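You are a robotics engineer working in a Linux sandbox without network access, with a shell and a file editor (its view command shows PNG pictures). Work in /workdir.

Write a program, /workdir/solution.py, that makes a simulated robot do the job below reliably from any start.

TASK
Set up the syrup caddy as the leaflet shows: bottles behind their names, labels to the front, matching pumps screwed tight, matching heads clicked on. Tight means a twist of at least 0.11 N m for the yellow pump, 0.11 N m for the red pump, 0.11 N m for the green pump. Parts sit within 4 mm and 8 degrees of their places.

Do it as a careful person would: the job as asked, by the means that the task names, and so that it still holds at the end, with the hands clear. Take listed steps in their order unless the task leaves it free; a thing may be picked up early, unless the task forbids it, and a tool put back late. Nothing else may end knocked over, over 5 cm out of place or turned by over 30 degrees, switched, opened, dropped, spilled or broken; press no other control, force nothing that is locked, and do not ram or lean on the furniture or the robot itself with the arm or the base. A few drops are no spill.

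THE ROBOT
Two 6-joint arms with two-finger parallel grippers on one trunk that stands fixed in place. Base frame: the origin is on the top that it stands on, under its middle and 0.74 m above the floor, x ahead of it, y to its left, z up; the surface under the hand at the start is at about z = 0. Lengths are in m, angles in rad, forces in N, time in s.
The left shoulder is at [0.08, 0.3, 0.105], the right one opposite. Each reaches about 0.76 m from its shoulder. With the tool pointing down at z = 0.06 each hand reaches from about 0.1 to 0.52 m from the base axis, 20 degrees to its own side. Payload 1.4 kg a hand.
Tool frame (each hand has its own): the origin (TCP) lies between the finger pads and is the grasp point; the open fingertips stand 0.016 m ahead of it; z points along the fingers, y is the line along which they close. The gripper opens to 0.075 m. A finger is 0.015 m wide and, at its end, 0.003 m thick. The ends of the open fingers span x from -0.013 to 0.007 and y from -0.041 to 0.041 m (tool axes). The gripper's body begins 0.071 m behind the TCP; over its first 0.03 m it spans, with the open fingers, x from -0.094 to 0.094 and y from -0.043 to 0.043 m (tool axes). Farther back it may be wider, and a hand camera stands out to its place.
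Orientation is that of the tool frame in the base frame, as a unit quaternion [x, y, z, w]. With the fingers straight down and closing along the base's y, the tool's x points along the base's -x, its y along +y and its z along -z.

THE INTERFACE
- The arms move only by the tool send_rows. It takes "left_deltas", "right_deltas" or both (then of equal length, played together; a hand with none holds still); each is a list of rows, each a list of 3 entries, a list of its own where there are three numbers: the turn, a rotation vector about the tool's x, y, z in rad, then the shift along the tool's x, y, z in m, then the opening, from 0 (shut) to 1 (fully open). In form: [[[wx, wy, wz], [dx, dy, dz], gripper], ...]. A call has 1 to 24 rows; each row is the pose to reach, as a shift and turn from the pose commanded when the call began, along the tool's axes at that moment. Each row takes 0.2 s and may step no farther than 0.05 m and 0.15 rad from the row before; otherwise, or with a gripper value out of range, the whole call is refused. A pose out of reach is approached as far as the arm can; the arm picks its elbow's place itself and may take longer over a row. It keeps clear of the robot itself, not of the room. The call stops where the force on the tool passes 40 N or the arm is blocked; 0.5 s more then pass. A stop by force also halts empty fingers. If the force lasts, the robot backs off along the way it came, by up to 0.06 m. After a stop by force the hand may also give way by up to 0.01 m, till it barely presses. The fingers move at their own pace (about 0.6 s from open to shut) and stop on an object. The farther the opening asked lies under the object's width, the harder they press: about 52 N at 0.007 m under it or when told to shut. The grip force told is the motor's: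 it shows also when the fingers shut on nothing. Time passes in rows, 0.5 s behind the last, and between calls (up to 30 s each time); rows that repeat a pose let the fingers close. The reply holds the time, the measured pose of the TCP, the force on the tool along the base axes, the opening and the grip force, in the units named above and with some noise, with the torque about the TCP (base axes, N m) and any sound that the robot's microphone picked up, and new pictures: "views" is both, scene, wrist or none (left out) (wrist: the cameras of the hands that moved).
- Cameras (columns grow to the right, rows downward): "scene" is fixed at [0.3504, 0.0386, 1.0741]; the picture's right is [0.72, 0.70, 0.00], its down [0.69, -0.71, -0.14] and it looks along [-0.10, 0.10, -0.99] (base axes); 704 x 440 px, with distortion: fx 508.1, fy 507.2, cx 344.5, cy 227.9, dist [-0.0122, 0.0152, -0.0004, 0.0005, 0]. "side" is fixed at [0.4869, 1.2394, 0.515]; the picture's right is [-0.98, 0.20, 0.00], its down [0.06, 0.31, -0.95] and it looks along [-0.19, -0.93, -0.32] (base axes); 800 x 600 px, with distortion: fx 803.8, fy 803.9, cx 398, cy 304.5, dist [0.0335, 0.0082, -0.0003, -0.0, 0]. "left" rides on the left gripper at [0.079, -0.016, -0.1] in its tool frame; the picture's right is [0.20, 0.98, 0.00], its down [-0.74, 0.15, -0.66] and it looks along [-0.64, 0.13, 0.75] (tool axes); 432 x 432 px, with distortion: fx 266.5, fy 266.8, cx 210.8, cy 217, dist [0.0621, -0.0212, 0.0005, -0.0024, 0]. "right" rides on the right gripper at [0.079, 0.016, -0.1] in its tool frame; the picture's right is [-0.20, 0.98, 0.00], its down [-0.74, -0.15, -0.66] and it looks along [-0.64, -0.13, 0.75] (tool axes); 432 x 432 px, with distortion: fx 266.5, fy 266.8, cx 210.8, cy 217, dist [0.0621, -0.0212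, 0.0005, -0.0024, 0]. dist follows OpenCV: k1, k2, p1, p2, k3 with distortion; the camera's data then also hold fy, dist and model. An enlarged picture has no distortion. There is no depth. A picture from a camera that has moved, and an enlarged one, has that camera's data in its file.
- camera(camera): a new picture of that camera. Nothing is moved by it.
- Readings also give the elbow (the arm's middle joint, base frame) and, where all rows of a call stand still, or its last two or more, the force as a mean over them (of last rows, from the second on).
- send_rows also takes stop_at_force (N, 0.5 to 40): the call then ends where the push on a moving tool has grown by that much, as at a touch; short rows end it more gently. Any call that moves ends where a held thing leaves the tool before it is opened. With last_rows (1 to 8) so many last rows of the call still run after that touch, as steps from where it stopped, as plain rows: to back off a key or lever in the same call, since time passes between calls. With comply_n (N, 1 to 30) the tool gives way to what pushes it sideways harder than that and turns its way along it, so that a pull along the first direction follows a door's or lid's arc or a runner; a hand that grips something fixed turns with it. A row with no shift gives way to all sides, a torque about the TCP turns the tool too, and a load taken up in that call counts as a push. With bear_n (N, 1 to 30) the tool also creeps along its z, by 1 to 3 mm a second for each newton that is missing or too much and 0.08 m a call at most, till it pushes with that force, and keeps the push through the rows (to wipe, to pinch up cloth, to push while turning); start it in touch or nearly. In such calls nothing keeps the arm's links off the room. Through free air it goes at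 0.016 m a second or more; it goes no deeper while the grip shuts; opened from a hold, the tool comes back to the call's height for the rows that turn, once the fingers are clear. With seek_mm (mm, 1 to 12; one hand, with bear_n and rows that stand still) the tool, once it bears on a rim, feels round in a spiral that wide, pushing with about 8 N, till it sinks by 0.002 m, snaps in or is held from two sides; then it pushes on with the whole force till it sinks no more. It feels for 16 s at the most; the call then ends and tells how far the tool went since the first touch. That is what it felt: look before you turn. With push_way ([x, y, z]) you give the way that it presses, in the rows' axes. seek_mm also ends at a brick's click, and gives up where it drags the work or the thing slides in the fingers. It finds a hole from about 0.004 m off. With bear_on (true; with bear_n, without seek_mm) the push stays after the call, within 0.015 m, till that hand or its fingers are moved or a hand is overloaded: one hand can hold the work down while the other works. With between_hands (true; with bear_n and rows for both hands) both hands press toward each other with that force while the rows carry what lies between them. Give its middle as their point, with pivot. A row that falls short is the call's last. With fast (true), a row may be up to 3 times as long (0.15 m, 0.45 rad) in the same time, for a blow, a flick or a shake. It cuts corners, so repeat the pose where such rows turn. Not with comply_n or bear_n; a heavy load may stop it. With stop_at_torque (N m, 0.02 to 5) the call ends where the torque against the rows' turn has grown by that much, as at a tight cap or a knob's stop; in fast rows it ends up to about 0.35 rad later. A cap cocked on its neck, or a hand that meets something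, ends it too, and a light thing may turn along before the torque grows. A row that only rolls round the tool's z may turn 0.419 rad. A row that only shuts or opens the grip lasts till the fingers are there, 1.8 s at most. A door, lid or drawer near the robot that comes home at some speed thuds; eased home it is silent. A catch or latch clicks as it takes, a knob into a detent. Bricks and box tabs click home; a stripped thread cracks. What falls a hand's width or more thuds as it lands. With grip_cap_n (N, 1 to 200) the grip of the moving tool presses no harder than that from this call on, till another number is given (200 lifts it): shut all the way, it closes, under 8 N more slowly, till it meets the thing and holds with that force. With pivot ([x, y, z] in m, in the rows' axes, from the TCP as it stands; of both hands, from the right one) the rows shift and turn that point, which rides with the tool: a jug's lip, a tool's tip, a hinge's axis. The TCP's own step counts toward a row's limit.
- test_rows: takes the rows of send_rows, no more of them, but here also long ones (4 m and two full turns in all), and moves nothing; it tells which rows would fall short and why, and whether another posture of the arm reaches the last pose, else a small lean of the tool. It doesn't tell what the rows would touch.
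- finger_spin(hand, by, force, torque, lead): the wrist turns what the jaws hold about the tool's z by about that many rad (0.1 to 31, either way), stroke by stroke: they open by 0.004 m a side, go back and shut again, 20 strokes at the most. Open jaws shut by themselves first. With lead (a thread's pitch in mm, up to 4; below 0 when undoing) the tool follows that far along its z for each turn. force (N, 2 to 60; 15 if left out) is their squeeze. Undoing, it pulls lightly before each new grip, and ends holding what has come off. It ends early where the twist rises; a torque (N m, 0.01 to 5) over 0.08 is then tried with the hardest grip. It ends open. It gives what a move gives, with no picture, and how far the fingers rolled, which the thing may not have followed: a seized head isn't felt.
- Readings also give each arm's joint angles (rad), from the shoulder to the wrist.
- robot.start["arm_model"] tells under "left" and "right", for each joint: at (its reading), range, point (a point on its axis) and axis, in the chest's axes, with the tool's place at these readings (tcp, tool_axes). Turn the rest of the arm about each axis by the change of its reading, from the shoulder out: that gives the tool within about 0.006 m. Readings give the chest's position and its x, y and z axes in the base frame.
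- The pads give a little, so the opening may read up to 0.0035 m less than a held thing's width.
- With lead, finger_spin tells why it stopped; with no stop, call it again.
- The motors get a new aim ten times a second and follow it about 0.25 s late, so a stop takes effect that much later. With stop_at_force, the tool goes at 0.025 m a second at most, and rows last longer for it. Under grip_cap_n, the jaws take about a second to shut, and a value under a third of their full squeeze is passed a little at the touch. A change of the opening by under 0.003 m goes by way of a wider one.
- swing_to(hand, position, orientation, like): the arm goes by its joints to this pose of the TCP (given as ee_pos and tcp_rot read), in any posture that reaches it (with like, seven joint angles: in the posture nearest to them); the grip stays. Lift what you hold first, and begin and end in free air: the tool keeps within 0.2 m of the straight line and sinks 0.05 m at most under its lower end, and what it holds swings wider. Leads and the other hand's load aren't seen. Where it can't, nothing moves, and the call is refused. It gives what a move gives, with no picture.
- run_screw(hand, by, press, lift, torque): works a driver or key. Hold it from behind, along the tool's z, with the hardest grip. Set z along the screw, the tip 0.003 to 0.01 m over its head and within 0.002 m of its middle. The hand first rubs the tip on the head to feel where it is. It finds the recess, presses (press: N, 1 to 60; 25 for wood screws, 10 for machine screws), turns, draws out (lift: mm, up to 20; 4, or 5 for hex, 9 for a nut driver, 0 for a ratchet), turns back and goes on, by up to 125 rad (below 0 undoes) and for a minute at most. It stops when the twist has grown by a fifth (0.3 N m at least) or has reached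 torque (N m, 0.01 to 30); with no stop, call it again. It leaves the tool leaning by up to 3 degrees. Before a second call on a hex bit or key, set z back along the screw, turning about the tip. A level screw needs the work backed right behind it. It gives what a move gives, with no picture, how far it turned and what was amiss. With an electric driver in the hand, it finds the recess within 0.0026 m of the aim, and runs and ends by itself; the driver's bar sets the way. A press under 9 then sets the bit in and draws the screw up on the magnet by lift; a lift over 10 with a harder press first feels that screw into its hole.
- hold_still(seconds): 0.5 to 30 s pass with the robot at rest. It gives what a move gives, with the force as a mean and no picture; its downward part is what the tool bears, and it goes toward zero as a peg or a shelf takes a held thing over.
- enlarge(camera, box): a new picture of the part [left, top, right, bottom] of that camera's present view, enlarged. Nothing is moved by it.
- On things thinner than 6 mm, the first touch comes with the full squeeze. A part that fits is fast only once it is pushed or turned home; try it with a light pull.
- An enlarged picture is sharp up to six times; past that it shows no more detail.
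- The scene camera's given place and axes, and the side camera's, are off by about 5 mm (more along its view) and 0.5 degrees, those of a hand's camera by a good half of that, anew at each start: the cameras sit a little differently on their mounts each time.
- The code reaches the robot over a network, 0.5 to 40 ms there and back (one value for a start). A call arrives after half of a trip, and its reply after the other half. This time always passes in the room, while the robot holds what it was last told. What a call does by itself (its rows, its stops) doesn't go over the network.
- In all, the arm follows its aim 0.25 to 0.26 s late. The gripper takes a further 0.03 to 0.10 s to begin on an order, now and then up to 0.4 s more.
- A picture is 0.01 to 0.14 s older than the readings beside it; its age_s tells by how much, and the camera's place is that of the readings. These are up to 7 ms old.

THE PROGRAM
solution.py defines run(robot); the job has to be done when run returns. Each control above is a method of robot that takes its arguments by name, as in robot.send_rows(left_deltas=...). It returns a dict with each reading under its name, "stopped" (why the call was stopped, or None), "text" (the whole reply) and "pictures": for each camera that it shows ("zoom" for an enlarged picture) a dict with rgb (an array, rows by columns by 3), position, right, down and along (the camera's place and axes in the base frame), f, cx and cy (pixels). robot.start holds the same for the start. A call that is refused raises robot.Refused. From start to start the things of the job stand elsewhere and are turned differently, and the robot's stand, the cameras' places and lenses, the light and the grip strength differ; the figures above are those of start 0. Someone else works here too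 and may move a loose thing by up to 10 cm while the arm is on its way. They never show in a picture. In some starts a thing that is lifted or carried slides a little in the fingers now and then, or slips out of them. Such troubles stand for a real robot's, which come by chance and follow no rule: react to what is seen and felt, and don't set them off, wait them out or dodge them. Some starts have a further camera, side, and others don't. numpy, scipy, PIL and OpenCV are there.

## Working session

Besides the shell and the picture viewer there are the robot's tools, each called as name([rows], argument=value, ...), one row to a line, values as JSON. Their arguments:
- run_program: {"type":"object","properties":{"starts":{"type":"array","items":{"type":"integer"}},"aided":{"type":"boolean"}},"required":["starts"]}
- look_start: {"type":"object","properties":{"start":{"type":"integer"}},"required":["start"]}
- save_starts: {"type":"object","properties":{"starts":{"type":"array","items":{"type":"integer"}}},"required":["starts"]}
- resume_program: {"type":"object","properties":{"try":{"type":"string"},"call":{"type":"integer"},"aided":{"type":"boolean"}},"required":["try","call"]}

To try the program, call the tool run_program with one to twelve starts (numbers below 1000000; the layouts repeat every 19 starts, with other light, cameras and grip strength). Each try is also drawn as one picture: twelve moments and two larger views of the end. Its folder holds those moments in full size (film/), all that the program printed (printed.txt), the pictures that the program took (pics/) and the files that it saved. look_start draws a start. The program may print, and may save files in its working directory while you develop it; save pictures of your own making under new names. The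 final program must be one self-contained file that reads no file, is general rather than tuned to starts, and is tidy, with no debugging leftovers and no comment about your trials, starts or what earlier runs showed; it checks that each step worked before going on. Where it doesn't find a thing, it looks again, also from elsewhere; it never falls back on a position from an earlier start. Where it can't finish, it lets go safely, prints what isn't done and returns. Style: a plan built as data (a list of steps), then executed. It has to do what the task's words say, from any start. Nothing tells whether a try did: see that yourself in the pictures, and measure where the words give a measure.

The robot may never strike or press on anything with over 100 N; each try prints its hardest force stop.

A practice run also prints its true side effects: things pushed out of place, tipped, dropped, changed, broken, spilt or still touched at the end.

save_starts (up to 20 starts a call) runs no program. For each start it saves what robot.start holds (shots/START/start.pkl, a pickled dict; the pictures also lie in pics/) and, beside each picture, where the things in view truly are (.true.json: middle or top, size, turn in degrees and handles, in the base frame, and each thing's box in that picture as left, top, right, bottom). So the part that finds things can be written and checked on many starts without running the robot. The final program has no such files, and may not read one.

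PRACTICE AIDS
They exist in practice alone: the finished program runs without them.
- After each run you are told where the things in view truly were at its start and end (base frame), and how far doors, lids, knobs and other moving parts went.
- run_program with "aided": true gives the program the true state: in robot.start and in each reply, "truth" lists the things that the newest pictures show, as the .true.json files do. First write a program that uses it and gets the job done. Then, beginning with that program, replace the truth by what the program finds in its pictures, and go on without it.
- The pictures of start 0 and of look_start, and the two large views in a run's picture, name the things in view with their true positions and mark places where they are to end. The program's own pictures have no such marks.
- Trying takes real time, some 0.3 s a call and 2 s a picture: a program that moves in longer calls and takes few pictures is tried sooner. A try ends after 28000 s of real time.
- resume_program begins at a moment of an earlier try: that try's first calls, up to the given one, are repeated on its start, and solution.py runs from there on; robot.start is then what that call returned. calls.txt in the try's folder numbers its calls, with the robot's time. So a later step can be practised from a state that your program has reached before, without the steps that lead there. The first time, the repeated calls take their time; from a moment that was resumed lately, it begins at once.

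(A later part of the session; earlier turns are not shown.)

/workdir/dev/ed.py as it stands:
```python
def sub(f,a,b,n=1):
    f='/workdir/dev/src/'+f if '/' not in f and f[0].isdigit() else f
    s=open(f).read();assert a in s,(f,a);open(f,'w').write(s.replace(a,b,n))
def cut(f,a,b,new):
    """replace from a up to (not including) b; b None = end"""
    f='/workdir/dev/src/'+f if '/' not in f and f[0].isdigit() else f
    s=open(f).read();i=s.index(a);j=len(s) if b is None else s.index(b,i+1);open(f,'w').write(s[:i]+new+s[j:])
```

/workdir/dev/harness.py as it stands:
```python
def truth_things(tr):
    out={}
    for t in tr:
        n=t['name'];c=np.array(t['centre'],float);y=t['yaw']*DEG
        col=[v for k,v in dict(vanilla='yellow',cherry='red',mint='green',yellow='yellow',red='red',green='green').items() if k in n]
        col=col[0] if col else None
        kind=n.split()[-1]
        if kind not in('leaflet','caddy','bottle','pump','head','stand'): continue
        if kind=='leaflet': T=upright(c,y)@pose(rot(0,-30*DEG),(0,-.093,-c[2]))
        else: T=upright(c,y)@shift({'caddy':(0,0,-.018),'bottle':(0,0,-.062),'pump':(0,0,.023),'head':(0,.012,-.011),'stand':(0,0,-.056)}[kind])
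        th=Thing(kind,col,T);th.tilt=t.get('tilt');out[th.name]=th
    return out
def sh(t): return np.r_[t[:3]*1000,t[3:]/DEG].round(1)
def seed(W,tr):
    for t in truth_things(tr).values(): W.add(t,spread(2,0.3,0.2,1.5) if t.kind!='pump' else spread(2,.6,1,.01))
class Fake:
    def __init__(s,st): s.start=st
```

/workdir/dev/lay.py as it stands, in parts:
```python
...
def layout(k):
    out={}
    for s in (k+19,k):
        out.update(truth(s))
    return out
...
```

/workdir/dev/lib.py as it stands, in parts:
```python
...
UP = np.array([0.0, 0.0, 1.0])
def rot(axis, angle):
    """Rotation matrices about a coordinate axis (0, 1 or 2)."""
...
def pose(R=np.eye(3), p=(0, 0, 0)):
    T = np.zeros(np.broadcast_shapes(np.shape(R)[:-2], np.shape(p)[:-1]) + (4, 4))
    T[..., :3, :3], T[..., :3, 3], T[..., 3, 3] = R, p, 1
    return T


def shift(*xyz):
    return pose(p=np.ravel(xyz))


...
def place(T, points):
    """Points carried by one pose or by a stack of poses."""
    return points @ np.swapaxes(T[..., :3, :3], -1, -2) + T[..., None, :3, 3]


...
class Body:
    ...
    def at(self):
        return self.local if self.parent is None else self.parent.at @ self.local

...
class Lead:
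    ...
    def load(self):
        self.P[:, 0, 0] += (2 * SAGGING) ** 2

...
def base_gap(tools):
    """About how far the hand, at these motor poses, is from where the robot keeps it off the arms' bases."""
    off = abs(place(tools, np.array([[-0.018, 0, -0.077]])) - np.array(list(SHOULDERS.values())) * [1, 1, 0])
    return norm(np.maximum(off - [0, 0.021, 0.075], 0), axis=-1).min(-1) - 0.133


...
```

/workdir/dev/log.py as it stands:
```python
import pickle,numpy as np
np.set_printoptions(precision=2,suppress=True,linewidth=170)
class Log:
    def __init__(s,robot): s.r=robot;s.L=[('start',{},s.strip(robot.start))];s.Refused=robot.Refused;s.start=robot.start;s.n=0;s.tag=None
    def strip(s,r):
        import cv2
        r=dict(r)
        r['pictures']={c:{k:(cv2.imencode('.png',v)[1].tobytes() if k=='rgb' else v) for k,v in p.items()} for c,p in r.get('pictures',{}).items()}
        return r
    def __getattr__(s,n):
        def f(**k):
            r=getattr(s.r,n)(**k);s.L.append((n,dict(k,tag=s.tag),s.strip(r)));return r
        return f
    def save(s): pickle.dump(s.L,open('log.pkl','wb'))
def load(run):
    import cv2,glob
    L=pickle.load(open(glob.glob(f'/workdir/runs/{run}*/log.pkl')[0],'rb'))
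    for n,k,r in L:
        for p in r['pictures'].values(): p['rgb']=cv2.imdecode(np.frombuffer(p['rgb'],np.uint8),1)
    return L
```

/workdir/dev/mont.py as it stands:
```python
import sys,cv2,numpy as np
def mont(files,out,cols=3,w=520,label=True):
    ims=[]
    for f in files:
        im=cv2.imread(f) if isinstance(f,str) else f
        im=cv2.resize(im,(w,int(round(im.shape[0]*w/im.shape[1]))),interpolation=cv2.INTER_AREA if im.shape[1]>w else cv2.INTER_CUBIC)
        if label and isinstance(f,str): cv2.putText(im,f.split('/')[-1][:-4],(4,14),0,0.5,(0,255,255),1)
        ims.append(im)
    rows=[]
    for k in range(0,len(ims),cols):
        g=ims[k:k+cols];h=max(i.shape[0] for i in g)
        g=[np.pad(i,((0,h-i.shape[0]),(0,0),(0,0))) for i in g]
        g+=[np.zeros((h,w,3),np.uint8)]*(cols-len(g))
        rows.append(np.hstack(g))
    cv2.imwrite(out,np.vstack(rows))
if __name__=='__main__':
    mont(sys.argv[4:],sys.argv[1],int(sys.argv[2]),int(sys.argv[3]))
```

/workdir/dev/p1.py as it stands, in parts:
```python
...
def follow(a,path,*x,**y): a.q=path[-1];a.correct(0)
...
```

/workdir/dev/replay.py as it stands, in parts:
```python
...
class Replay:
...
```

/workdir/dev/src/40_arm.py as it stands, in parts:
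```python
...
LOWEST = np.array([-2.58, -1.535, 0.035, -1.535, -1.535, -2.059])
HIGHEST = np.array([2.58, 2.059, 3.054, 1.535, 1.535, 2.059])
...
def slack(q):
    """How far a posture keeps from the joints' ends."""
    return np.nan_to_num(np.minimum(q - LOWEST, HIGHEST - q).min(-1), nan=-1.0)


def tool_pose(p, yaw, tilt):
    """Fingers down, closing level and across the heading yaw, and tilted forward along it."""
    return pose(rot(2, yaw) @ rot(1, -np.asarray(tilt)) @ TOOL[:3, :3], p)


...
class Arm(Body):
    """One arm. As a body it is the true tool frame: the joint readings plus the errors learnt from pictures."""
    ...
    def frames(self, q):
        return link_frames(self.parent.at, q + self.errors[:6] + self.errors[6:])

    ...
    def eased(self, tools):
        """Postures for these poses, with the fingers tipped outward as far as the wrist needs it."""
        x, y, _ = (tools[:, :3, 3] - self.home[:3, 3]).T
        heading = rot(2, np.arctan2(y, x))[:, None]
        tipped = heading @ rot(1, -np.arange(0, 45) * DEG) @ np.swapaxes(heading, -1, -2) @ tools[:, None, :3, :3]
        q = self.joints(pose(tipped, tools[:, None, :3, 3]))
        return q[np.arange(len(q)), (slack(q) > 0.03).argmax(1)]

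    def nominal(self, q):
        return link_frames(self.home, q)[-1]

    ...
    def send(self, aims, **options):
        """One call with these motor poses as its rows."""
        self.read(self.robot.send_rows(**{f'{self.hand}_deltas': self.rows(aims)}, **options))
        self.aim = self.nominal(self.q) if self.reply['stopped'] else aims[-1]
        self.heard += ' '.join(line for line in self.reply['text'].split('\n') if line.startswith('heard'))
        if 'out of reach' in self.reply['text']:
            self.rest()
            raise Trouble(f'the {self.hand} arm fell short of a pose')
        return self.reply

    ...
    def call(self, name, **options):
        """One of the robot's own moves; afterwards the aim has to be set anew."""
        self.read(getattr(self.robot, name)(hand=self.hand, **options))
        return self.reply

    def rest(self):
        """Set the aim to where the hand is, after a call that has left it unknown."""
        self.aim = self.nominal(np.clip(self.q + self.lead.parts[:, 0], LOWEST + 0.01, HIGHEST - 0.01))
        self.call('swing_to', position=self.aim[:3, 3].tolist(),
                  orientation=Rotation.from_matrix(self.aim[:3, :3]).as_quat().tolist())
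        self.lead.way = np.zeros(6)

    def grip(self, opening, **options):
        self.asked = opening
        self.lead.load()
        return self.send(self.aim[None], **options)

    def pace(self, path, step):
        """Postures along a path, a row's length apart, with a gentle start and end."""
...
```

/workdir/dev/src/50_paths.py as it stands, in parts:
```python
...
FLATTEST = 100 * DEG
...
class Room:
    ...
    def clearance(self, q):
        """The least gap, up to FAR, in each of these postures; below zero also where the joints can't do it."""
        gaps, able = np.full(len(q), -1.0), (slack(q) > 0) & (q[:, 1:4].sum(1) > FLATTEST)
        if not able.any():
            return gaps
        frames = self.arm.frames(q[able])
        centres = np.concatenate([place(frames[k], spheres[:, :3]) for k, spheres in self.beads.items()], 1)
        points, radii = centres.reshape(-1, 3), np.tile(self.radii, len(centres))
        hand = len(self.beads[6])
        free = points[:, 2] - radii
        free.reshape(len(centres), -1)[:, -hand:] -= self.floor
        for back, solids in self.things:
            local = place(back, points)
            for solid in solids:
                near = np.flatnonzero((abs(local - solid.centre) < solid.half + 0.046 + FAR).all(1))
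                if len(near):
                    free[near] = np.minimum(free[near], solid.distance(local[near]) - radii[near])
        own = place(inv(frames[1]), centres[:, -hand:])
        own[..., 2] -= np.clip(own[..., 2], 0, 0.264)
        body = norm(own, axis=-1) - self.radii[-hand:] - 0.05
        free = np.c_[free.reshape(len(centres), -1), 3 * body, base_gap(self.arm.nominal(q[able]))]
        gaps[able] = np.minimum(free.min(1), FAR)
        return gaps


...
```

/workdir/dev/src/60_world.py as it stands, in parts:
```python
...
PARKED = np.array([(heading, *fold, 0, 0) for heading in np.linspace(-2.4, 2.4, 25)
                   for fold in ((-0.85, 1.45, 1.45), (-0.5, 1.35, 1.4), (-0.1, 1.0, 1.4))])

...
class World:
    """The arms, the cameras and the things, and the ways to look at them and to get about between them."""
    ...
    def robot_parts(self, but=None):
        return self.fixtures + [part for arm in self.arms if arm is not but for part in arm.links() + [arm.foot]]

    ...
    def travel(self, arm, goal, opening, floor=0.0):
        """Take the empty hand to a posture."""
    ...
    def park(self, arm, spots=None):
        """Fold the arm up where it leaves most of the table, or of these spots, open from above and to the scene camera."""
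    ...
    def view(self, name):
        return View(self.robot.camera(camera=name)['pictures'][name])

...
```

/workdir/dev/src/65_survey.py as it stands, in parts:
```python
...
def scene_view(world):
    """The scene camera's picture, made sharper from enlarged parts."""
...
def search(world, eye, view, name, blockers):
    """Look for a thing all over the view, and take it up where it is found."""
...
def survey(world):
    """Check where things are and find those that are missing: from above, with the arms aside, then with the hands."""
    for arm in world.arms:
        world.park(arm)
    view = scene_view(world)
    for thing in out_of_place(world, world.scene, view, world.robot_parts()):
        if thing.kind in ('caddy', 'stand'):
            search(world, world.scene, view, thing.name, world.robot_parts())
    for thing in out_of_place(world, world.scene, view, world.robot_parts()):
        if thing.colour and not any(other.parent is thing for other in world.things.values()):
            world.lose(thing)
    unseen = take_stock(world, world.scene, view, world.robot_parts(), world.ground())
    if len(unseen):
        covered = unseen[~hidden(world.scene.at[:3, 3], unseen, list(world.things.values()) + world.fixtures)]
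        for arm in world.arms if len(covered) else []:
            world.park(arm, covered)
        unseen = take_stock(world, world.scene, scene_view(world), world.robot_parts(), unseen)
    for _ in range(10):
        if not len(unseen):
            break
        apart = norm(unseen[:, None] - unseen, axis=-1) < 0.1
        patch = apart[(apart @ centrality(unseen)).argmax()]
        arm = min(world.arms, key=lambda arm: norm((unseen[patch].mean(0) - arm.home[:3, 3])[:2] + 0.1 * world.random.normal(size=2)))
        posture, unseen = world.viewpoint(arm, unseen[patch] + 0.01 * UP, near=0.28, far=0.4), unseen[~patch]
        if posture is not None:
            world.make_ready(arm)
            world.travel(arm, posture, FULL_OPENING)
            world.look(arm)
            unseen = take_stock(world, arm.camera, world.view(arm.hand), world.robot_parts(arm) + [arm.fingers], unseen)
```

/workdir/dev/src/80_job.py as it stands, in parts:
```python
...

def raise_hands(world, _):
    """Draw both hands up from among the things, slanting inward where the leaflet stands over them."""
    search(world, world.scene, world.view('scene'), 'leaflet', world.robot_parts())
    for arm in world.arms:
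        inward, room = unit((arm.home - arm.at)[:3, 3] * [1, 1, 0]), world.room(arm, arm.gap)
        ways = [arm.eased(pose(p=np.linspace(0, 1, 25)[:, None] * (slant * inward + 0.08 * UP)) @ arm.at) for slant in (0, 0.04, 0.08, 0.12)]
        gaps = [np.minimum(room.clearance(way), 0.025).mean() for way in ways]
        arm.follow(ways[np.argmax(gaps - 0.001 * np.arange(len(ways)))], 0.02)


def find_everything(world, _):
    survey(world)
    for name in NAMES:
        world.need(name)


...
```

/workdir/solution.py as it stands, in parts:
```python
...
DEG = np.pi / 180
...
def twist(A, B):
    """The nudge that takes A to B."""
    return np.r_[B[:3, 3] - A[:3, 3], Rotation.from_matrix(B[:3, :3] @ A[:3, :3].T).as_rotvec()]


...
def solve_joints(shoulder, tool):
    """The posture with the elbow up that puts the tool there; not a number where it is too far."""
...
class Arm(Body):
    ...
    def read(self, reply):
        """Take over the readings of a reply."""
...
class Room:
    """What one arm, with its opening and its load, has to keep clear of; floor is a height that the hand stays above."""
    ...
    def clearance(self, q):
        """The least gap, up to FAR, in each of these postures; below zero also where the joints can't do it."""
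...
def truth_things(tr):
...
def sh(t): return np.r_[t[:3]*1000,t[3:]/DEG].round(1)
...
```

View /workdir/dev/m.png

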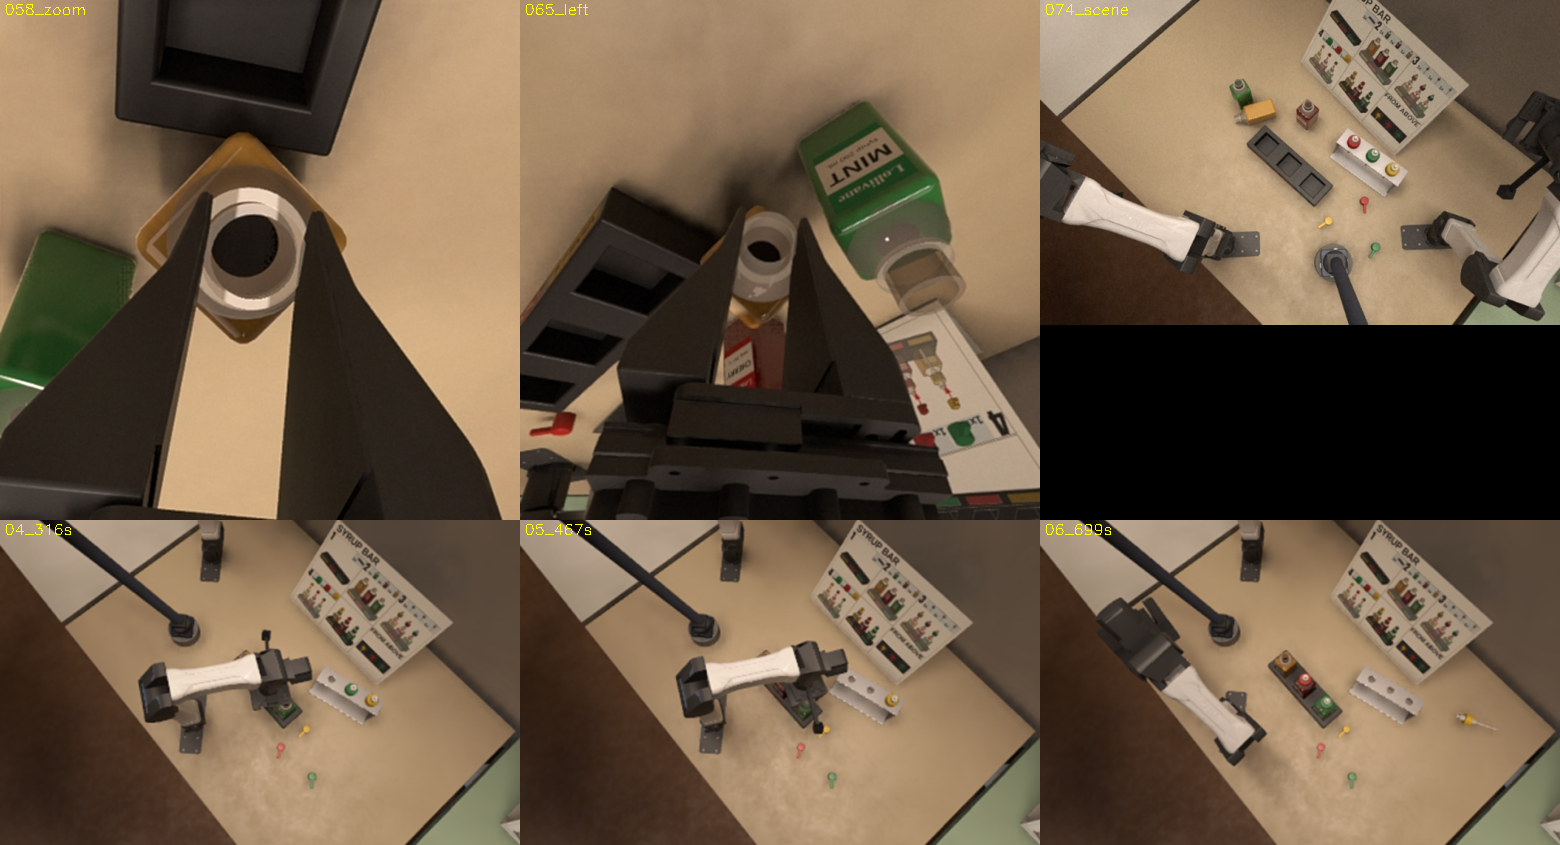

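```bash
cd /workdir/dev; python3 - <<'E'
import pickle,glob
for run in sorted(glob.glob('/workdir/runs/0*/log.pkl')):
    L=pickle.load(open(run,'rb'))
    for i,(n,k,r) in enumerate(L):
        if 'left the tool' in (r.get('stopped') or '') or 'thud' in r['text']:
            h='left' if 'left_deltas' in k else 'right'
            print(run[14:26],i,(r['stopped'] or '')[:20],[l for l in r['text'].split('\n') if l.startswith('heard')])
            for j in range(i-5,i+2):
                if L[j][0]=='send_rows': q=L[j][2];print('    ',j,q['t'],len(L[j][1].get(h+'_deltas',[])),q[h+'_ee_pos'],q[h+'_opening'],q[h+'_finger_force'])
E
sed -n 360,372p ../runs/022_start58/calls.txt | tr '\n' ';'; python3 mont.py m.png 3 520 ../runs/022_start54/pics/{492_left,496_scene,513_scene}.png; ls ../runs/022_start58/pics | grep -v zoom | grep png | awk '{n=substr($1,1,3)+0; if(n>380&&n<450) printf "%s ",$1}'
```

```text
009_start0/l 63 stopped in row 10 (l []
     58 77.0 2 [0.4222, 0.0443, 0.0856] 0.068 0.0
     59 78.5 1 [0.4233, 0.0444, 0.0853] 0.0502 51.5
     60 79.8 4 [0.4223, 0.0453, 0.0905] 0.0502 52.1
     63 82.5 12 [0.2918, 0.0626, 0.1446] 0.0 39.6
018_start2/l 266 stopped in row 19 (l []
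     263 405.2 5 [0.3761, 0.2084, 0.137] 0.052 0.1
     264 406.6 1 [0.3762, 0.2086, 0.1369] 0.0336 49.9
     265 413.2 24 [0.3799, 0.2107, 0.1366] 0.0332 48.0
     266 418.6 24 [0.3949, 0.2069, 0.1368] 0.0 34.6
     267 420.7 8 [0.3926, 0.2074, 0.1872] 0.0 34.8
018_start2/l 450 stopped in row 4 (le []
     445 733.3 5 [0.3765, 0.2077, 0.1331] 0.0522 0.1
     446 734.8 5 [0.3763, 0.2079, 0.1346] 0.0522 0.1
     447 736.4 5 [0.3764, 0.2077, 0.1357] 0.0522 0.0
     448 737.8 1 [0.376, 0.2077, 0.1356] 0.0338 50.6
     449 745.2 24 [0.3854, 0.2135, 0.1358] 0.0328 43.9
     450 746.9 24 [0.391, 0.2124, 0.1358] 0.0 38.3
     451 749.1 8 [0.3889, 0.213, 0.1881] 0.0 38.6
022_start55/ 139 stopped in row 12 (l []
     134 167.4 5 [0.4283, 0.168, 0.0788] 0.0678 0.0
     135 168.8 1 [0.428, 0.1683, 0.0787] 0.0498 49.7
     136 170.7 7 [0.4273, 0.1694, 0.0871] 0.0498 49.9
     139 174.4 24 [0.3802, 0.1899, 0.14] 0.0 39.0
     140 176.5 8 [0.3828, 0.1896, 0.1929] 0.0 39.0
360 595.3 s enlarge;361 600.5 s send_rows;362 600.5 s camera;363 600.5 s enlarge;364 600.8 s camera;365 600.8 s enlarge;366 602.6 s send_rows;367 607.5 s send_rows;368 607.6 s camera;369 607.6 s enlarge;370 611.9 s send_rows;371 612.8 s send_rows;372 615.0 s send_rows;387_right.png 391_right.png 394_right.png 399_right.png 402_right.png 404_right.png 408_right.png 416_scene.png 427_scene.png 438_right.png 439_right.png 442_right.png 443_right.png 445_right.png 446_right.png 448_right.png 449_right.png 
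```

View /workdir/dev/m.png

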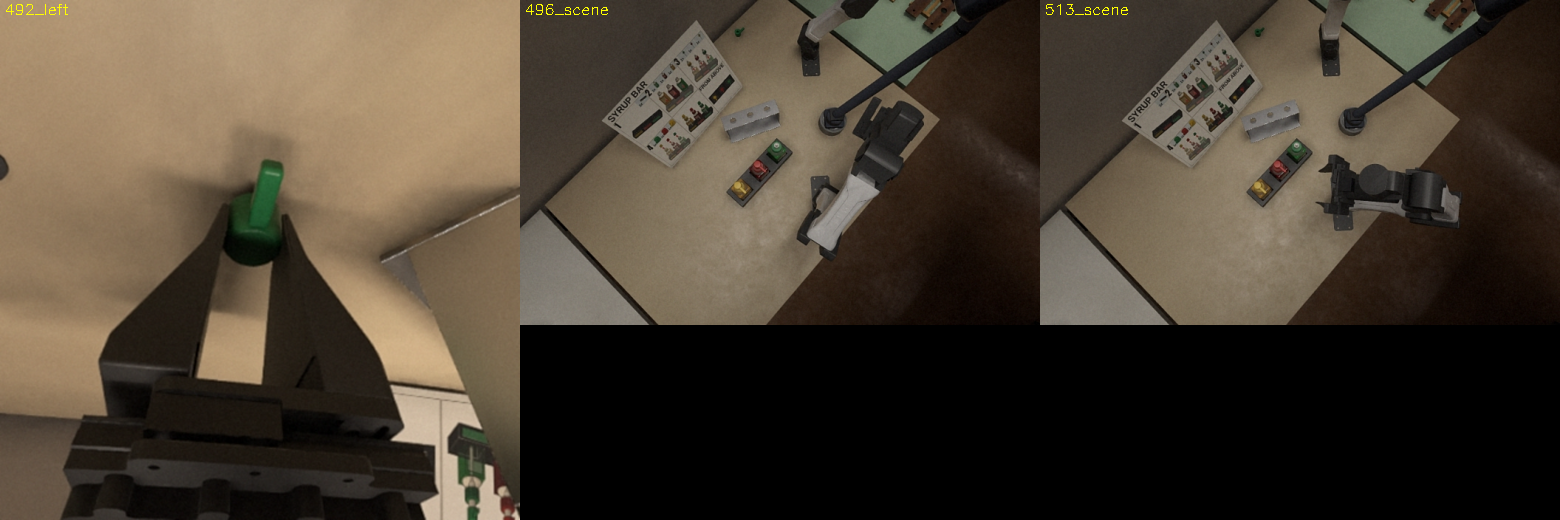

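```bash
cd /workdir/dev; python3 - <<'E'
import cv2,glob,json,numpy as np
P=np.array([0.339,-0.409,0.011])
for f in sorted(glob.glob('/workdir/runs/022_start54/pics/*.json')):
    n=int(f.split('/')[-1][:3])
    if not 496<n<640 or 'true' in f: continue
    d=json.load(open(f));v=P-d['position'];z=v@d['along']
    if z<=0: continue
    u=np.array([v@d['right'],v@d['down']])/z*d['f']+[d['cx'],d['cy']];im=cv2.imread(f[:-4]+'png');s=int(0.05*d['f']/z)
    if (u>20).all() and (u<np.array(im.shape[1::-1])-20).all():
        c=cv2.getRectSubPix(im,(2*s,2*s),tuple(u));cv2.imwrite('/tmp/h%03d.png'%n,cv2.resize(cv2.convertScaleAbs(c,alpha=1.8),(300,300),interpolation=cv2.INTER_CUBIC))
E
python3 mont.py m.png 4 380 $(ls /tmp/h???.png | head -4) ../runs/022_start58/pics/{399,402,408}_right.png ../runs/022_start58/pics/416_scene.png
```

```text
(no output)
```

View /workdir/dev/m.png

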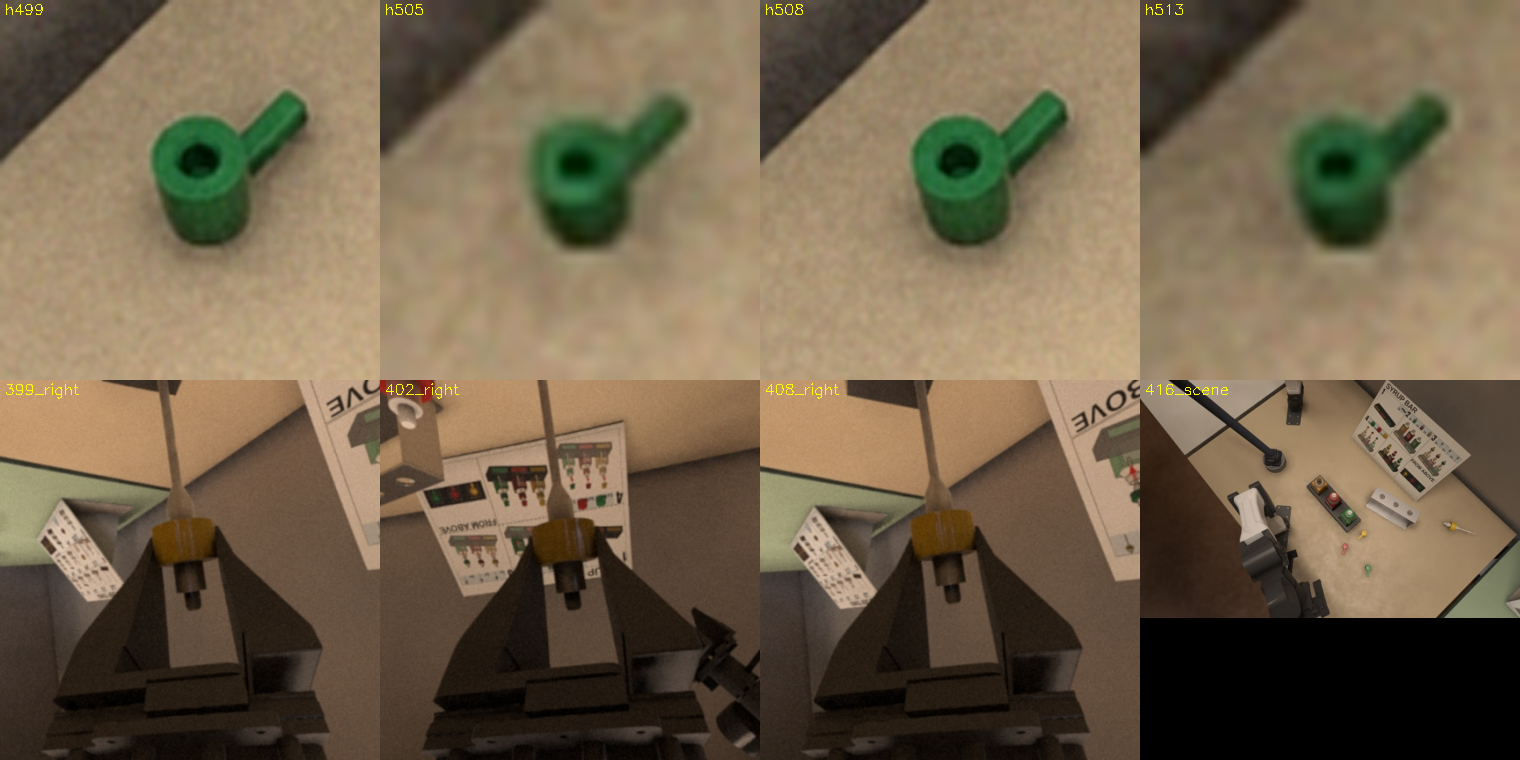

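```bash
cd /workdir/dev; cat > fs.py <<'E'
import pickle,glob,sys,numpy as np
from lib import *
np.set_printoptions(precision=2,suppress=True,linewidth=170)
for run in sorted(glob.glob(f'/workdir/runs/{sys.argv[1]}*/log.pkl')):
    L=pickle.load(open(run,'rb'))
    for i,(n,k,r) in enumerate(L):
        if 'out of reach' in r['text'] or 'limit at' in (r.get('stopped') or ''):
            h='left' if 'left_deltas' in k else 'right'
            T=pose(Rotation.from_quat(r[h+'_tcp_rot']).as_matrix(),r[h+'_ee_pos'])
            print(run[14:26],i,h,np.array(r[h+'_ee_pos']),'z',T[:3,2],'q',np.array(r[h+'_joint angles']),'bg%.0f'%(1e3*base_gap(T)),[l[:150] for l in r['text'].split('\n') if 'reach' in l])
E
python3 fs.py 022; grep -m3 "search leaflet" ../runs/022_start51/say.txt; grep -B4 -m1 TROUBLE ../runs/022_start51/say.txt | cut -c1-150
```

```text
022_start51/ 26 right [ 0.28 -0.2   0.24] z [ 0.46  0.52 -0.72] q [ 0.24 -0.48  0.    1.84  1.12  1.17 -0.47] bg176 []
022_start51/ 44 right [0.08 0.05 0.07] z [-0.2   0.16 -0.97] q [1.27 0.18 0.   1.92 0.95 1.33 1.74] bg133 ["right hand out of reach, approached as far as the arm can: row 16 (row 16: the arm would meet the robot's body; short by 0.01 m and 0.035 rad)"]
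022_start53/ 441 left [0.11 0.07 0.04] z [ 0.24 -0.57 -0.79] q [ 1.45 -0.55  0.    2.64  0.41  1.75  0.12] bg52 ["left hand out of reach, approached as far as the arm can: row 2 (row 2: the arm would meet the robot's body; short by 0.018 m and 0.0 rad)"]
022_start53/ 514 left [0.11 0.07 0.04] z [ 0.24 -0.57 -0.79] q [ 1.45 -0.55  0.    2.64  0.41  1.74  0.1 ] bg53 ["left hand out of reach, approached as far as the arm can: row 2 (row 2: the arm would meet the robot's body; short by 0.013 m and 0.0 rad)"]
022_start53/ 529 left [0.11 0.07 0.05] z [ 0.24 -0.58 -0.78] q [ 1.45 -0.55  0.    2.64  0.4   1.74  0.11] bg54 ["left hand out of reach, approached as far as the arm can: row 2 (row 2: the arm would meet the robot's body; short by 0.013 m and 0.0 rad)"]
022_start53/ 544 left [0.11 0.07 0.05] z [ 0.25 -0.57 -0.78] q [ 1.45 -0.55  0.    2.63  0.41  1.75  0.11] bg54 ["left hand out of reach, approached as far as the arm can: row 2 (row 2: the arm would meet the robot's body; short by 0.015 m and 0.0 rad)"]
022_start55/ 593 left [0.18 0.29 0.35] z [ 0.84 -0.07 -0.53] q [ 0.3  -0.77  0.    1.46  1.46  1.76  0.1 ] bg210 ["left hand out of reach, approached as far as the arm can: row 11 (row 11: the arm can't take that pose from this posture; short by 0.015 m and 0.07 ra"]
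022_start63/ 5 right [ 0.17 -0.3   0.33] z [ 0.81  0.   -0.58] q [ 0.12 -0.82  0.    1.53  1.48  1.67  0.06] bg190 ['right hand out of reach, approached as far as the arm can: row 5 (row 5: joint 4 at its end (1 is at the shoulder); short by 0.02 m and 0.087 rad)']
 search leaflet 0.88 None [400 -11 0]
 #21 [-0.3 0.9 -0.2] c90 s76 gb80 rb76 yb80 gp88 rp96 f94 | 
 #23 [0.8 0.9 0.2] s72 gb25 rb72 yb82 gp94 rp83 yp50 f89 | c[0.78 0.78 0.78 0.78] d[-0.1 0.2 0 -0 0 -0.1] e[-2.5 3.5 0 -179.3]
STEP get the yellow head within reach 24
STEP get the red head within reach 24
TROUBLE the right arm was stopped: stopped in row 11 (right hand): the force on the tool passed its limit at 40 N (the readings are from after the sto
```

```bash
cd /workdir/dev; cat > r51.py <<'E'
from replay import *
np.set_printoptions(precision=0,suppress=True,linewidth=170)
def until(run,stop,src=None):
    L=load(run);G={'__name__':'x'};exec(compile(open(src or glob.glob(f'/workdir/runs/{run}*/solution.py')[0]).read(),'sol','exec'),G)
    R=Replay(L,stop);W=G['World'](G['Log'](R))
    try: G['execute'](W)
    except End: pass
    return G,W,L
if __name__=='__main__':
    G,W,L=until('022_start51',25);globals().update({k:v for k,v in G.items() if k[:2]!='__'});np.set_printoptions(precision=0)
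    a=W.arms[1];tr=truth_things(L[0][2]['truth']);print(sh(twist(tr['leaflet'].at,W.things['leaflet'].at)),[t for t in L[0][2]['truth'] if 'leaflet' in t['name']])
    print([(i,L[i][0],list(L[i][1])[0]) for i in range(22,28)],a.q/DEG)
    room=Room(a,[W.things['leaflet']],.075);r2=W.room(a,.075)
    for w,d,g in L[26][1]['right_deltas'][:14]:
        T=a.aim@pose(Rotation.from_rotvec(w).as_matrix(),d);q=solve_joints(a.home,T);print(T[:3,3]*1e3,q/DEG,room.clearance(q[None])*1e3,r2.clearance(q[None])*1e3)
    print(L[26][2]['right_force'],L[26][2]['right_wrist_torque'])
E
python3 r51.py
```

```text
[ 1.  5.  0. -0. -1.  1.] [{'name': 'syrup leaflet', 'centre': [0.463, -0.088, 0.133], 'size': [0.42, 0.193, 0.265], 'yaw': -136.0, 'tilt': 0, 'foot_top_z': [0.0, 0.265]}]
[(22, 'send_rows', 'left_deltas'), (23, 'camera', 'camera'), (24, 'send_rows', 'left_deltas'), (25, 'send_rows', 'left_deltas'), (26, 'send_rows', 'right_deltas'), (27, 'send_rows', 'right_deltas')] [ -0. -29.  77.  81.   0.   0.]
[ 263. -292.  348.] [  1. -28.  79.  80.   2.   2.] [50.] [50.]
[ 269. -281.  335.] [  2. -28.  82.  78.   5.   5.] [50.] [50.]
[ 274. -270.  323.] [  4. -28.  86.  76.   7.   8.] [50.] [50.]
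[ 278. -258.  310.] [  6. -28.  89.  74.  10.  11.] [50.] [50.]
[ 281. -246.  296.] [  7. -28.  92.  72.  13.  14.] [50.] [50.]
[ 282. -234.  282.] [  9. -28.  95.  70.  15.  18.] [42.] [42.]
[ 283. -222.  269.] [ 10. -27.  99.  68.  18.  21.] [38.] [38.]
[ 282. -210.  254.] [ 12. -27. 102.  66.  21.  24.] [36.] [36.]
[ 280. -198.  240.] [ 13. -27. 105.  65.  23.  27.] [38.] [38.]
[ 277. -186.  225.] [ 15. -27. 109.  63.  26.  30.] [41.] [41.]
[ 274. -179.  217.] [ 16. -27. 111.  61.  28.  32.] [41.] [41.]
[ 274. -179.  217.] [ 16. -27. 111.  61.  28.  32.] [41.] [41.]
[ 274. -179.  217.] [ 16. -27. 111.  61.  28.  32.] [41.] [41.]
[ 274. -179.  217.] [ 16. -27. 111.  61.  28.  32.] [41.] [41.]
[0.6, -0.3, 0.0] [0.02, -0.02, 0.04]
```

```bash
cd /workdir/dev; cat > r52.py <<'E'
from r51 import *
G,W,L=until('022_start51',44);globals().update({k:v for k,v in G.items() if k[:2]!='__'});np.set_printoptions(precision=1)
a=W.arms[1];print(a.errors[:6]/DEG,a.parent.at[:3,3])
r=L[26][2];a.read(r);tr=truth_things(L[0][2]['truth']);print(a.at[:3,3],Room(a,[tr['leaflet']],.075).clearance(a.q[None]),r['text'][:600])
for i in(8,28,29,30):
    print(i,L[i][0],[(t['centre'],t['yaw']) for t in L[i][2].get('truth') or [] if 'leaflet' in t['name']])
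E
python3 r52.py 2>&1 | cut -c1-400; ls ../runs/022_start51/pics | grep -v zoom | grep png | head -14 | tr '\n' ' '; python3 mont.py m.png 2 700 ../runs/022_start51/pics/000_{side,right}.png 2>&1 | tail -1
```

```text
Could not get the red head within reach: the right arm was stopped: stopped in row 11 (right hand): the force on the tool passed its limit at 40 N (the readings are from after the stop); the commanded pose is now the measured one. 27
[-0.2 -0.   0.5  1.6  0.5  1.6] [ 0.1 -0.3  0.1]
[ 0.3 -0.2  0.2] [0.] t: 65.6
left_ee_pos: [0.2222, 0.5497, 0.3777]
left_tcp_rot: [-0.431, 0.801, 0.197, 0.366]
left_force: [-0.6, -0.1, 0.3]
left_wrist_torque: [0.03, 0.01, 0.0]
left_opening: 0.075
left_finger_force: 0.0
left_joint angles: [-0.998, -0.106, 0.0, 0.998, 1.393, 1.564, -0.007]
left_elbow: [0.0559, 0.2931, 0.3681]
right_ee_pos: [0.2803, -0.1968, 0.2428]
right_tcp_rot: [-0.384, 0.844, 0.152, 0.343]
right_force: [0.6, -0.3, 0.0]
right_wrist_torque: [0.02, -0.02, 0.04]
right_opening: 0.075
right_finger_force: 0.0
right_joint angles: [0.243, -0.485, 0.0, 1.836, 1.117, 1.168, -0.468]
right_elbow: [-0.0399, 
8 enlarge [([0.443, -0.082, 0.133], -141.0)]
28 camera [([0.459, -0.063, 0.133], -141.0)]
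29 enlarge [([0.459, -0.063, 0.133], -141.0)]
30 enlarge [([0.459, -0.063, 0.133], -141.0)]
000_left.png 000_right.png 000_scene.png 000_side.png 001_scene.png 008_scene.png 017_left.png 021_left.png 025_left.png 028_left.png 035_scene.png 044_right.png 047_right.png 051_right.png 
```

```bash
cd /workdir/dev; cat > r52.py <<'E'
from r51 import *
G,W,L=until('022_start51',1);globals().update({k:v for k,v in G.items() if k[:2]!='__'});np.set_printoptions(precision=0)
a=W.arms[1];lf=W.things['leaflet'];print(L[0][2]['right_ee_pos'])
for i in range(2,7):
  k=L[i][1]
  if 'right_deltas' in k:
    R=Room(a,[lf],.075);T=[a.aim@pose(Rotation.from_rotvec(w).as_matrix(),d) for w,d,g in k['right_deltas']];q=solve_joints(a.home,np.array(T))
    print(i,R.clearance(q)*1e3,L[i][2]['right_ee_pos'],L[i][2]['right_force']);a.aim=T[-1]
E
python3 r52.py 2>&1 | cut -c1-400; python3 mont.py m.png 2 700 ../runs/022_start51/pics/000_{side,scene}.png
```

```text
[0.3962, -0.2989, 0.1295]
3 [  1. -11. -16. -13.  -6.  -0.  15.  30.  40.  40.  40.  40.  40.] [0.2774, -0.3002, 0.2088] [0.0, 0.0, -1.7]
5 [46. 50. 50. 50. 50. 50. 50. 50. 50. 50. 50.] [0.2537, -0.2993, 0.36] [0.2, 0.5, -1.6]
```

View /workdir/dev/m.png

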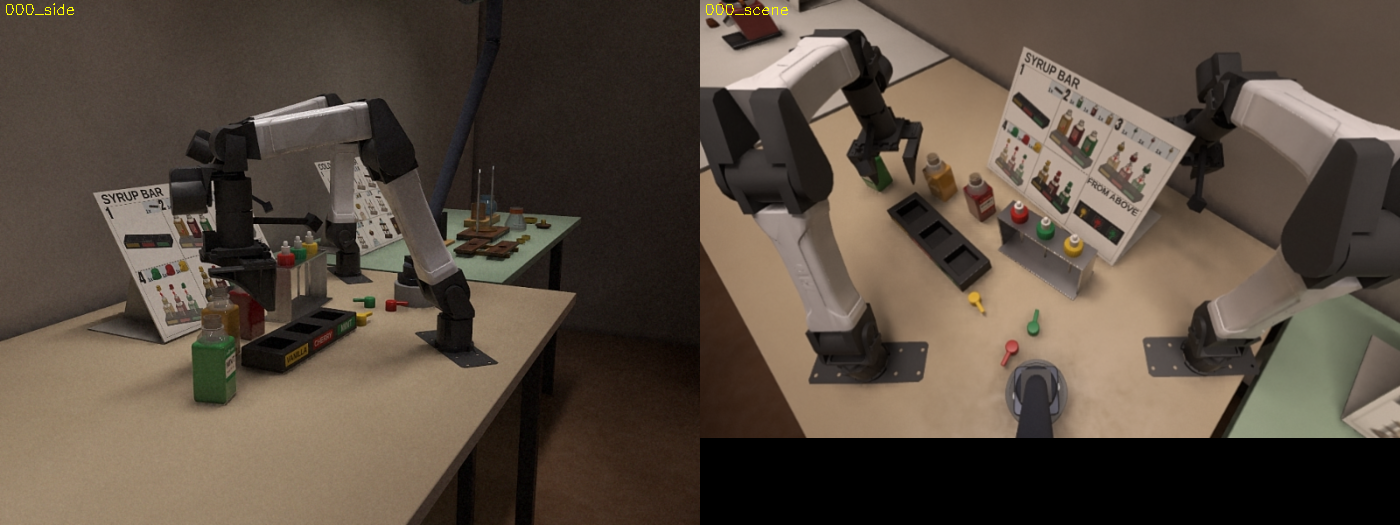

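```bash
cd /workdir/dev; cat > e.py <<'E'
from ed import *
sub('60_world.py',"((-0.85, 1.45, 1.45),","((-0.65, 1.45, 1.4),")
sub('50_paths.py',"""        free = np.c_[free.reshape(len(centres), -1), 3 * body, base_gap(self.arm.nominal(q[able]))]
""","""        overhead = place(inv(frames[0]), frames[4][:, None, :3, 3])[..., 0]
        free = np.c_[free.reshape(len(centres), -1), 3 * body, 3 * (overhead - 0.035), base_gap(self.arm.nominal(q[able]))]
""")
cut('80_job.py',"def raise_hands","def find_everything",'''def raise_hands(world, _):
    """Draw both hands up from among the things, sidestepping where the leaflet stands over them."""
    search(world, world.scene, world.view('scene'), 'leaflet', world.robot_parts())
    along = np.linspace(0, 1, 25)[:, None]
    steps = [np.zeros(3)] + [rot(2, way) @ [length, 0, 0] for length in (0.04, 0.08, 0.12) for way in np.arange(12) * np.pi / 6]
    for arm in world.arms:
        room = world.room(arm, arm.gap)
        ways = [arm.eased(pose(p=along * step + along ** late * 0.08 * UP) @ arm.at) for step in steps for late in (1, 4)]
        gaps = np.minimum([room.clearance(way) for way in ways], 0.03)
        merits = gaps.mean(1) + 3 * np.minimum(gaps - gaps[:, :1], 0).min(1) - 0.00006 * np.arange(len(ways))
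        arm.follow(ways[merits.argmax()], 0.02)


''')
sub('65_survey.py',"""    view = scene_view(world)
    for thing in out_of_place""","""    view = scene_view(world)
    search(world, world.scene, view, 'leaflet', world.robot_parts())
    for thing in out_of_place""")
cut('40_arm.py',"    def rest(self):","    def grip(",'''    def rest(self):
        """Set the aim anew, near where the hand is, after a call that has left it unknown."""
        here = self.nominal(np.clip(self.q + self.lead.parts[:, 0], LOWEST + 0.01, HIGHEST - 0.01))
        self.lead.way = np.zeros(6)
        for aim in [here, *self.trail[::-1]]:
            try:
                self.call('swing_to', position=aim[:3, 3].tolist(), orientation=Rotation.from_matrix(aim[:3, :3]).as_quat().tolist())
            except self.robot.Refused:
                continue
            self.aim = aim
            return

''')
sub('40_arm.py',"""        self.read(self.robot.send_rows(""","""        self.trail = np.vstack([self.aim[None], aims])
        self.read(self.robot.send_rows(""")
sub('40_arm.py',"""            self.rest()
""","""            self.trail = self.trail[:max(norm(self.trail[:, :3, 3] - self.nominal(self.q)[:3, 3], axis=1).argmin(), 1)]
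            self.rest()
""")
E
python3 e.py; cat > r4.py <<'E'
import traceback
def say(*a): pass
def run(robot):
    W=World(robot);out=[];rs=np.random.default_rng(int(robot.start['right_ee_pos'][0]*1e4))
    try:
        raise_hands(W,None)
        for a in W.arms: W.park(a)
        for a in W.arms: W.travel(a,np.array([a.side*.6,-.1,1,1.4,0,0]),.075,.15)
        for a,b,N in((0,0,800),(1,0,350),(0,2,450),(1,2,300)):
            arm=W.arms[a];c=W.arms[b].home[:3,3]*[1,1,0] if b<2 else np.zeros(3);n=0
            while n<N:
                h=rs.uniform(-2.0,.3) if b<2 else rs.uniform(-1.8,1.8);r=rs.uniform(.05,.28)
                T=tool_pose(c+[r*np.cos(h),r*np.sin(h),rs.choice([.02,.02,.04,.08,.14,.2])],rs.uniform(-4,4),rs.uniform(-.7,1))@pose(rot(0,rs.normal()*.1));q=solve_joints(arm.home,T)
                if slack(q)<.03 or q[1:4].sum()<FLATTEST: continue
                P=place(T,np.array([[-.018,0,-.077],[.079,0,-.1],[0,0,0],[-.044,0,-.166]]));zz=P[:,2].min()
                g=(norm(np.maximum(abs(P-c)-[0,0,.1],0),axis=1)-[.135,.1,.08,.1]).min()
                if not -.035<g<.035 or zz<.015: continue
                S=inv(arm.aim)@T;n+=1
                t=robot.test_rows(**{arm.hand+'_deltas':[[Rotation.from_matrix(S[:3,:3]).as_rotvec().tolist(),S[:3,3].tolist(),.55]]})
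                out.append((a,b,T,q,g,t['text']))
    except Exception: print(traceback.format_exc()[-300:])
    pickle.dump(out,open('probe2.pkl','wb'))
E
python3 build.py log.py harness.py r4.py; cat > p8.py <<'E'
from p1 import *
for k in(13,12,32,31,1,0):
    W=World(Fake(pickle.load(open(f'shots/{k}/start.pkl','rb'))));seed(W,layout(k%19).values());W.things={'leaflet':W.things['leaflet']};W.things['leaflet'].local=W.things['leaflet'].local@shift(0,-.005,0)
    def fo(a,p,*x,**y): print(k,a.hand,(a.nominal(p[-1])-a.nominal(p[0]))[:3,3]*1000,(W.room(a,.075).clearance(p)[::3]*1000).round());follow(a,p)
    Arm.follow=fo;raise_hands(W,None)
E
python3 p8.py | grep right
```

```text
13 right [-103.92   60.     80.  ] [-64. -50. -35. -21. -12.  -5.   4.  13.  21.]
12 right [-20.    34.64  80.  ] [15. 24. 33. 42. 50. 50. 50. 50. 50.]
32 right [-40.    69.28  80.  ] [ 1. 14. 25. 36. 48. 50. 50. 50. 50.]
31 right [-20.    34.64  80.  ] [15. 24. 33. 42. 50. 50. 50. 50. 50.]
1 right [ 0.  0. 80.] [50. 50. 50. 50. 50. 50. 50. 50. 50.]
0 right [-60.   103.92  80.  ] [-37. -20.  -3.  13.  26.  41.  50.  50.  50.]
```

run_program(starts=[13,12,32], aided=true)

```text
start 13: the program ran to its end; ended at 17 s after 6 calls; force stops 0; side effects: none; picture: runs/023_start13/film.png
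truly, at the start (base frame, m): small vanilla bottle middle [0.461, 0.224, 0.062], turned 54.0 degrees; small cherry bottle middle [0.398, 0.124, 0.062], turned -46.0 degrees; small mint bottle middle [0.495, 0.395, 0.062], turned -120.0 degrees; yellow pump middle [0.225, -0.07, 0.089], turned -127.0 degrees; yellow pump head middle [0.164, 0.114, 0.011], turned -56.0 degrees; red pump middle [0.3, 0.028, 0.089], turned -127.0 degrees; red pump head middle [0.067, 0.049, 0.011], turned -117.0 degrees; green pump middle [0.262, -0.021, 0.089], turned -127.0 degrees; green pump head middle [0.124, 0.002, 0.011], turned 77.0 degrees; syrup caddy middle [0.315, 0.216, 0.018], turned -135.0 degrees; syrup leaflet middle [0.463, -0.088, 0.133], turned -136.0 degrees; pump stand middle [0.262, -0.021, 0.056], turned -127.0 degrees
truly, at the end (base frame, m): small vanilla bottle middle [0.461, 0.224, 0.062], turned 54.0 degrees; small cherry bottle middle [0.398, 0.124, 0.062], turned -46.0 degrees; small mint bottle middle [0.495, 0.395, 0.062], turned -120.0 degrees; yellow pump middle [0.225, -0.07, 0.089], turned -127.0 degrees; yellow pump head middle [0.164, 0.114, 0.011], turned -56.0 degrees; red pump middle [0.3, 0.028, 0.089], turned -127.0 degrees; red pump head middle [0.067, 0.049, 0.011], turned -117.0 degrees; green pump middle [0.262, -0.021, 0.089], turned -127.0 degrees; green pump head middle [0.124, 0.002, 0.011], turned 77.0 degrees; syrup leaflet middle [0.447, -0.087, 0.133], turned -143.0 degrees; pump stand middle [0.262, -0.021, 0.056], turned -127.0 degrees; syrup caddy middle [0.315, 0.216, 0.018], turned -135.0 degrees
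in W.arms: W.travel(a,np.array([a.side*.6,-.1,1,1.4,0,0]),.075,.15)
                     ~~~~~~~~^^^^^^^^^^^^^^^^^^^^^^^^^^^^^^^^^^^^^^^^^^^^^^^^
  File "solution.py", line 1283, in travel
    raise Trouble('there is no clear way for the hand')
<run_path>.Trouble: there is no clear way for the hand

start 12: the program ran to its end; ended at 24 s after 1907 calls; force stops 0; side effects: none; picture: runs/023_start12/film.png
truly, at the start (base frame, m): small vanilla bottle middle [0.48, 0.287, 0.062], turned -92.0 degrees; small cherry bottle middle [0.441, 0.043, 0.062], turned -128.0 degrees; small mint bottle middle [0.559, 0.165, 0.062], turned -134.0 degrees; yellow pump middle [0.242, -0.122, 0.089], turned -139.0 degrees; yellow pump head middle [0.151, 0.059, 0.011], turned -178.0 degrees; red pump middle [0.335, -0.04, 0.089], turned -139.0 degrees; red pump head middle [0.113, -0.002, 0.011], turned -133.0 degrees; green pump middle [0.289, -0.081, 0.089], turned -139.0 degrees; green pump head middle [0.137, -0.097, 0.011], turned -142.0 degrees; pump stand middle [0.289, -0.081, 0.056], turned -139.0 degrees; syrup caddy middle [0.315, 0.145, 0.018], turned -135.0 degrees; syrup leaflet middle [0.501, -0.192, 0.133], turned -132.0 degrees
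truly, at the end (base frame, m): small vanilla bottle middle [0.48, 0.287, 0.062], turned -92.0 degrees; small cherry bottle middle [0.441, 0.043, 0.062], turned -128.0 degrees; small mint bottle middle [0.559, 0.165, 0.062], turned -134.0 degrees; yellow pump middle [0.242, -0.122, 0.089], turned -139.0 degrees; yellow pump head middle [0.151, 0.059, 0.011], turned -178.0 degrees; red pump middle [0.335, -0.04, 0.089], turned -139.0 degrees; red pump head middle [0.113, -0.002, 0.011], turned -133.0 degrees; green pump middle [0.289, -0.081, 0.089], turned -139.0 degrees; green pump head middle [0.137, -0.097, 0.011], turned -142.0 degrees; syrup leaflet middle [0.501, -0.192, 0.133], turned -132.0 degrees

start 32: the program ran to its end; ended at 18 s after 6 calls; force stops 0; side effects: none; picture: runs/023_start32/film.png
truly, at the start (base frame, m): small vanilla bottle middle [0.461, 0.224, 0.062], turned 54.0 degrees; small cherry bottle middle [0.398, 0.124, 0.062], turned -46.0 degrees; small mint bottle middle [0.495, 0.395, 0.062], turned -120.0 degrees; yellow pump middle [0.225, -0.07, 0.089], turned -127.0 degrees; yellow pump head middle [0.164, 0.114, 0.011], turned -56.0 degrees; red pump middle [0.3, 0.028, 0.089], turned -127.0 degrees; red pump head middle [0.067, 0.049, 0.011], turned -117.0 degrees; green pump middle [0.262, -0.021, 0.089], turned -127.0 degrees; green pump head middle [0.124, 0.002, 0.011], turned 77.0 degrees; syrup caddy middle [0.315, 0.216, 0.018], turned -135.0 degrees; syrup leaflet middle [0.463, -0.088, 0.133], turned -136.0 degrees; pump stand middle [0.262, -0.021, 0.056], turned -127.0 degrees
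truly, at the end (base frame, m): small vanilla bottle middle [0.461, 0.224, 0.062], turned 54.0 degrees; small cherry bottle middle [0.398, 0.124, 0.062], turned -46.0 degrees; small mint bottle middle [0.495, 0.395, 0.062], turned -120.0 degrees; yellow pump middle [0.225, -0.07, 0.089], turned -127.0 degrees; yellow pump head middle [0.164, 0.114, 0.011], turned -56.0 degrees; red pump middle [0.3, 0.028, 0.089], turned -127.0 degrees; red pump head middle [0.067, 0.049, 0.011], turned -117.0 degrees; green pump middle [0.262, -0.021, 0.089], turned -127.0 degrees; green pump head middle [0.124, 0.002, 0.011], turned 77.0 degrees; syrup leaflet middle [0.463, -0.088, 0.133], turned -136.0 degrees; pump stand middle [0.262, -0.021, 0.056], turned -127.0 degrees; syrup caddy middle [0.315, 0.216, 0.018], turned -135.0 degrees
in W.arms: W.travel(a,np.array([a.side*.6,-.1,1,1.4,0,0]),.075,.15)
                     ~~~~~~~~^^^^^^^^^^^^^^^^^^^^^^^^^^^^^^^^^^^^^^^^^^^^^^^^
  File "solution.py", line 1283, in travel
    raise Trouble('there is no clear way for the hand')
<run_path>.Trouble: there is no clear way for the hand
```

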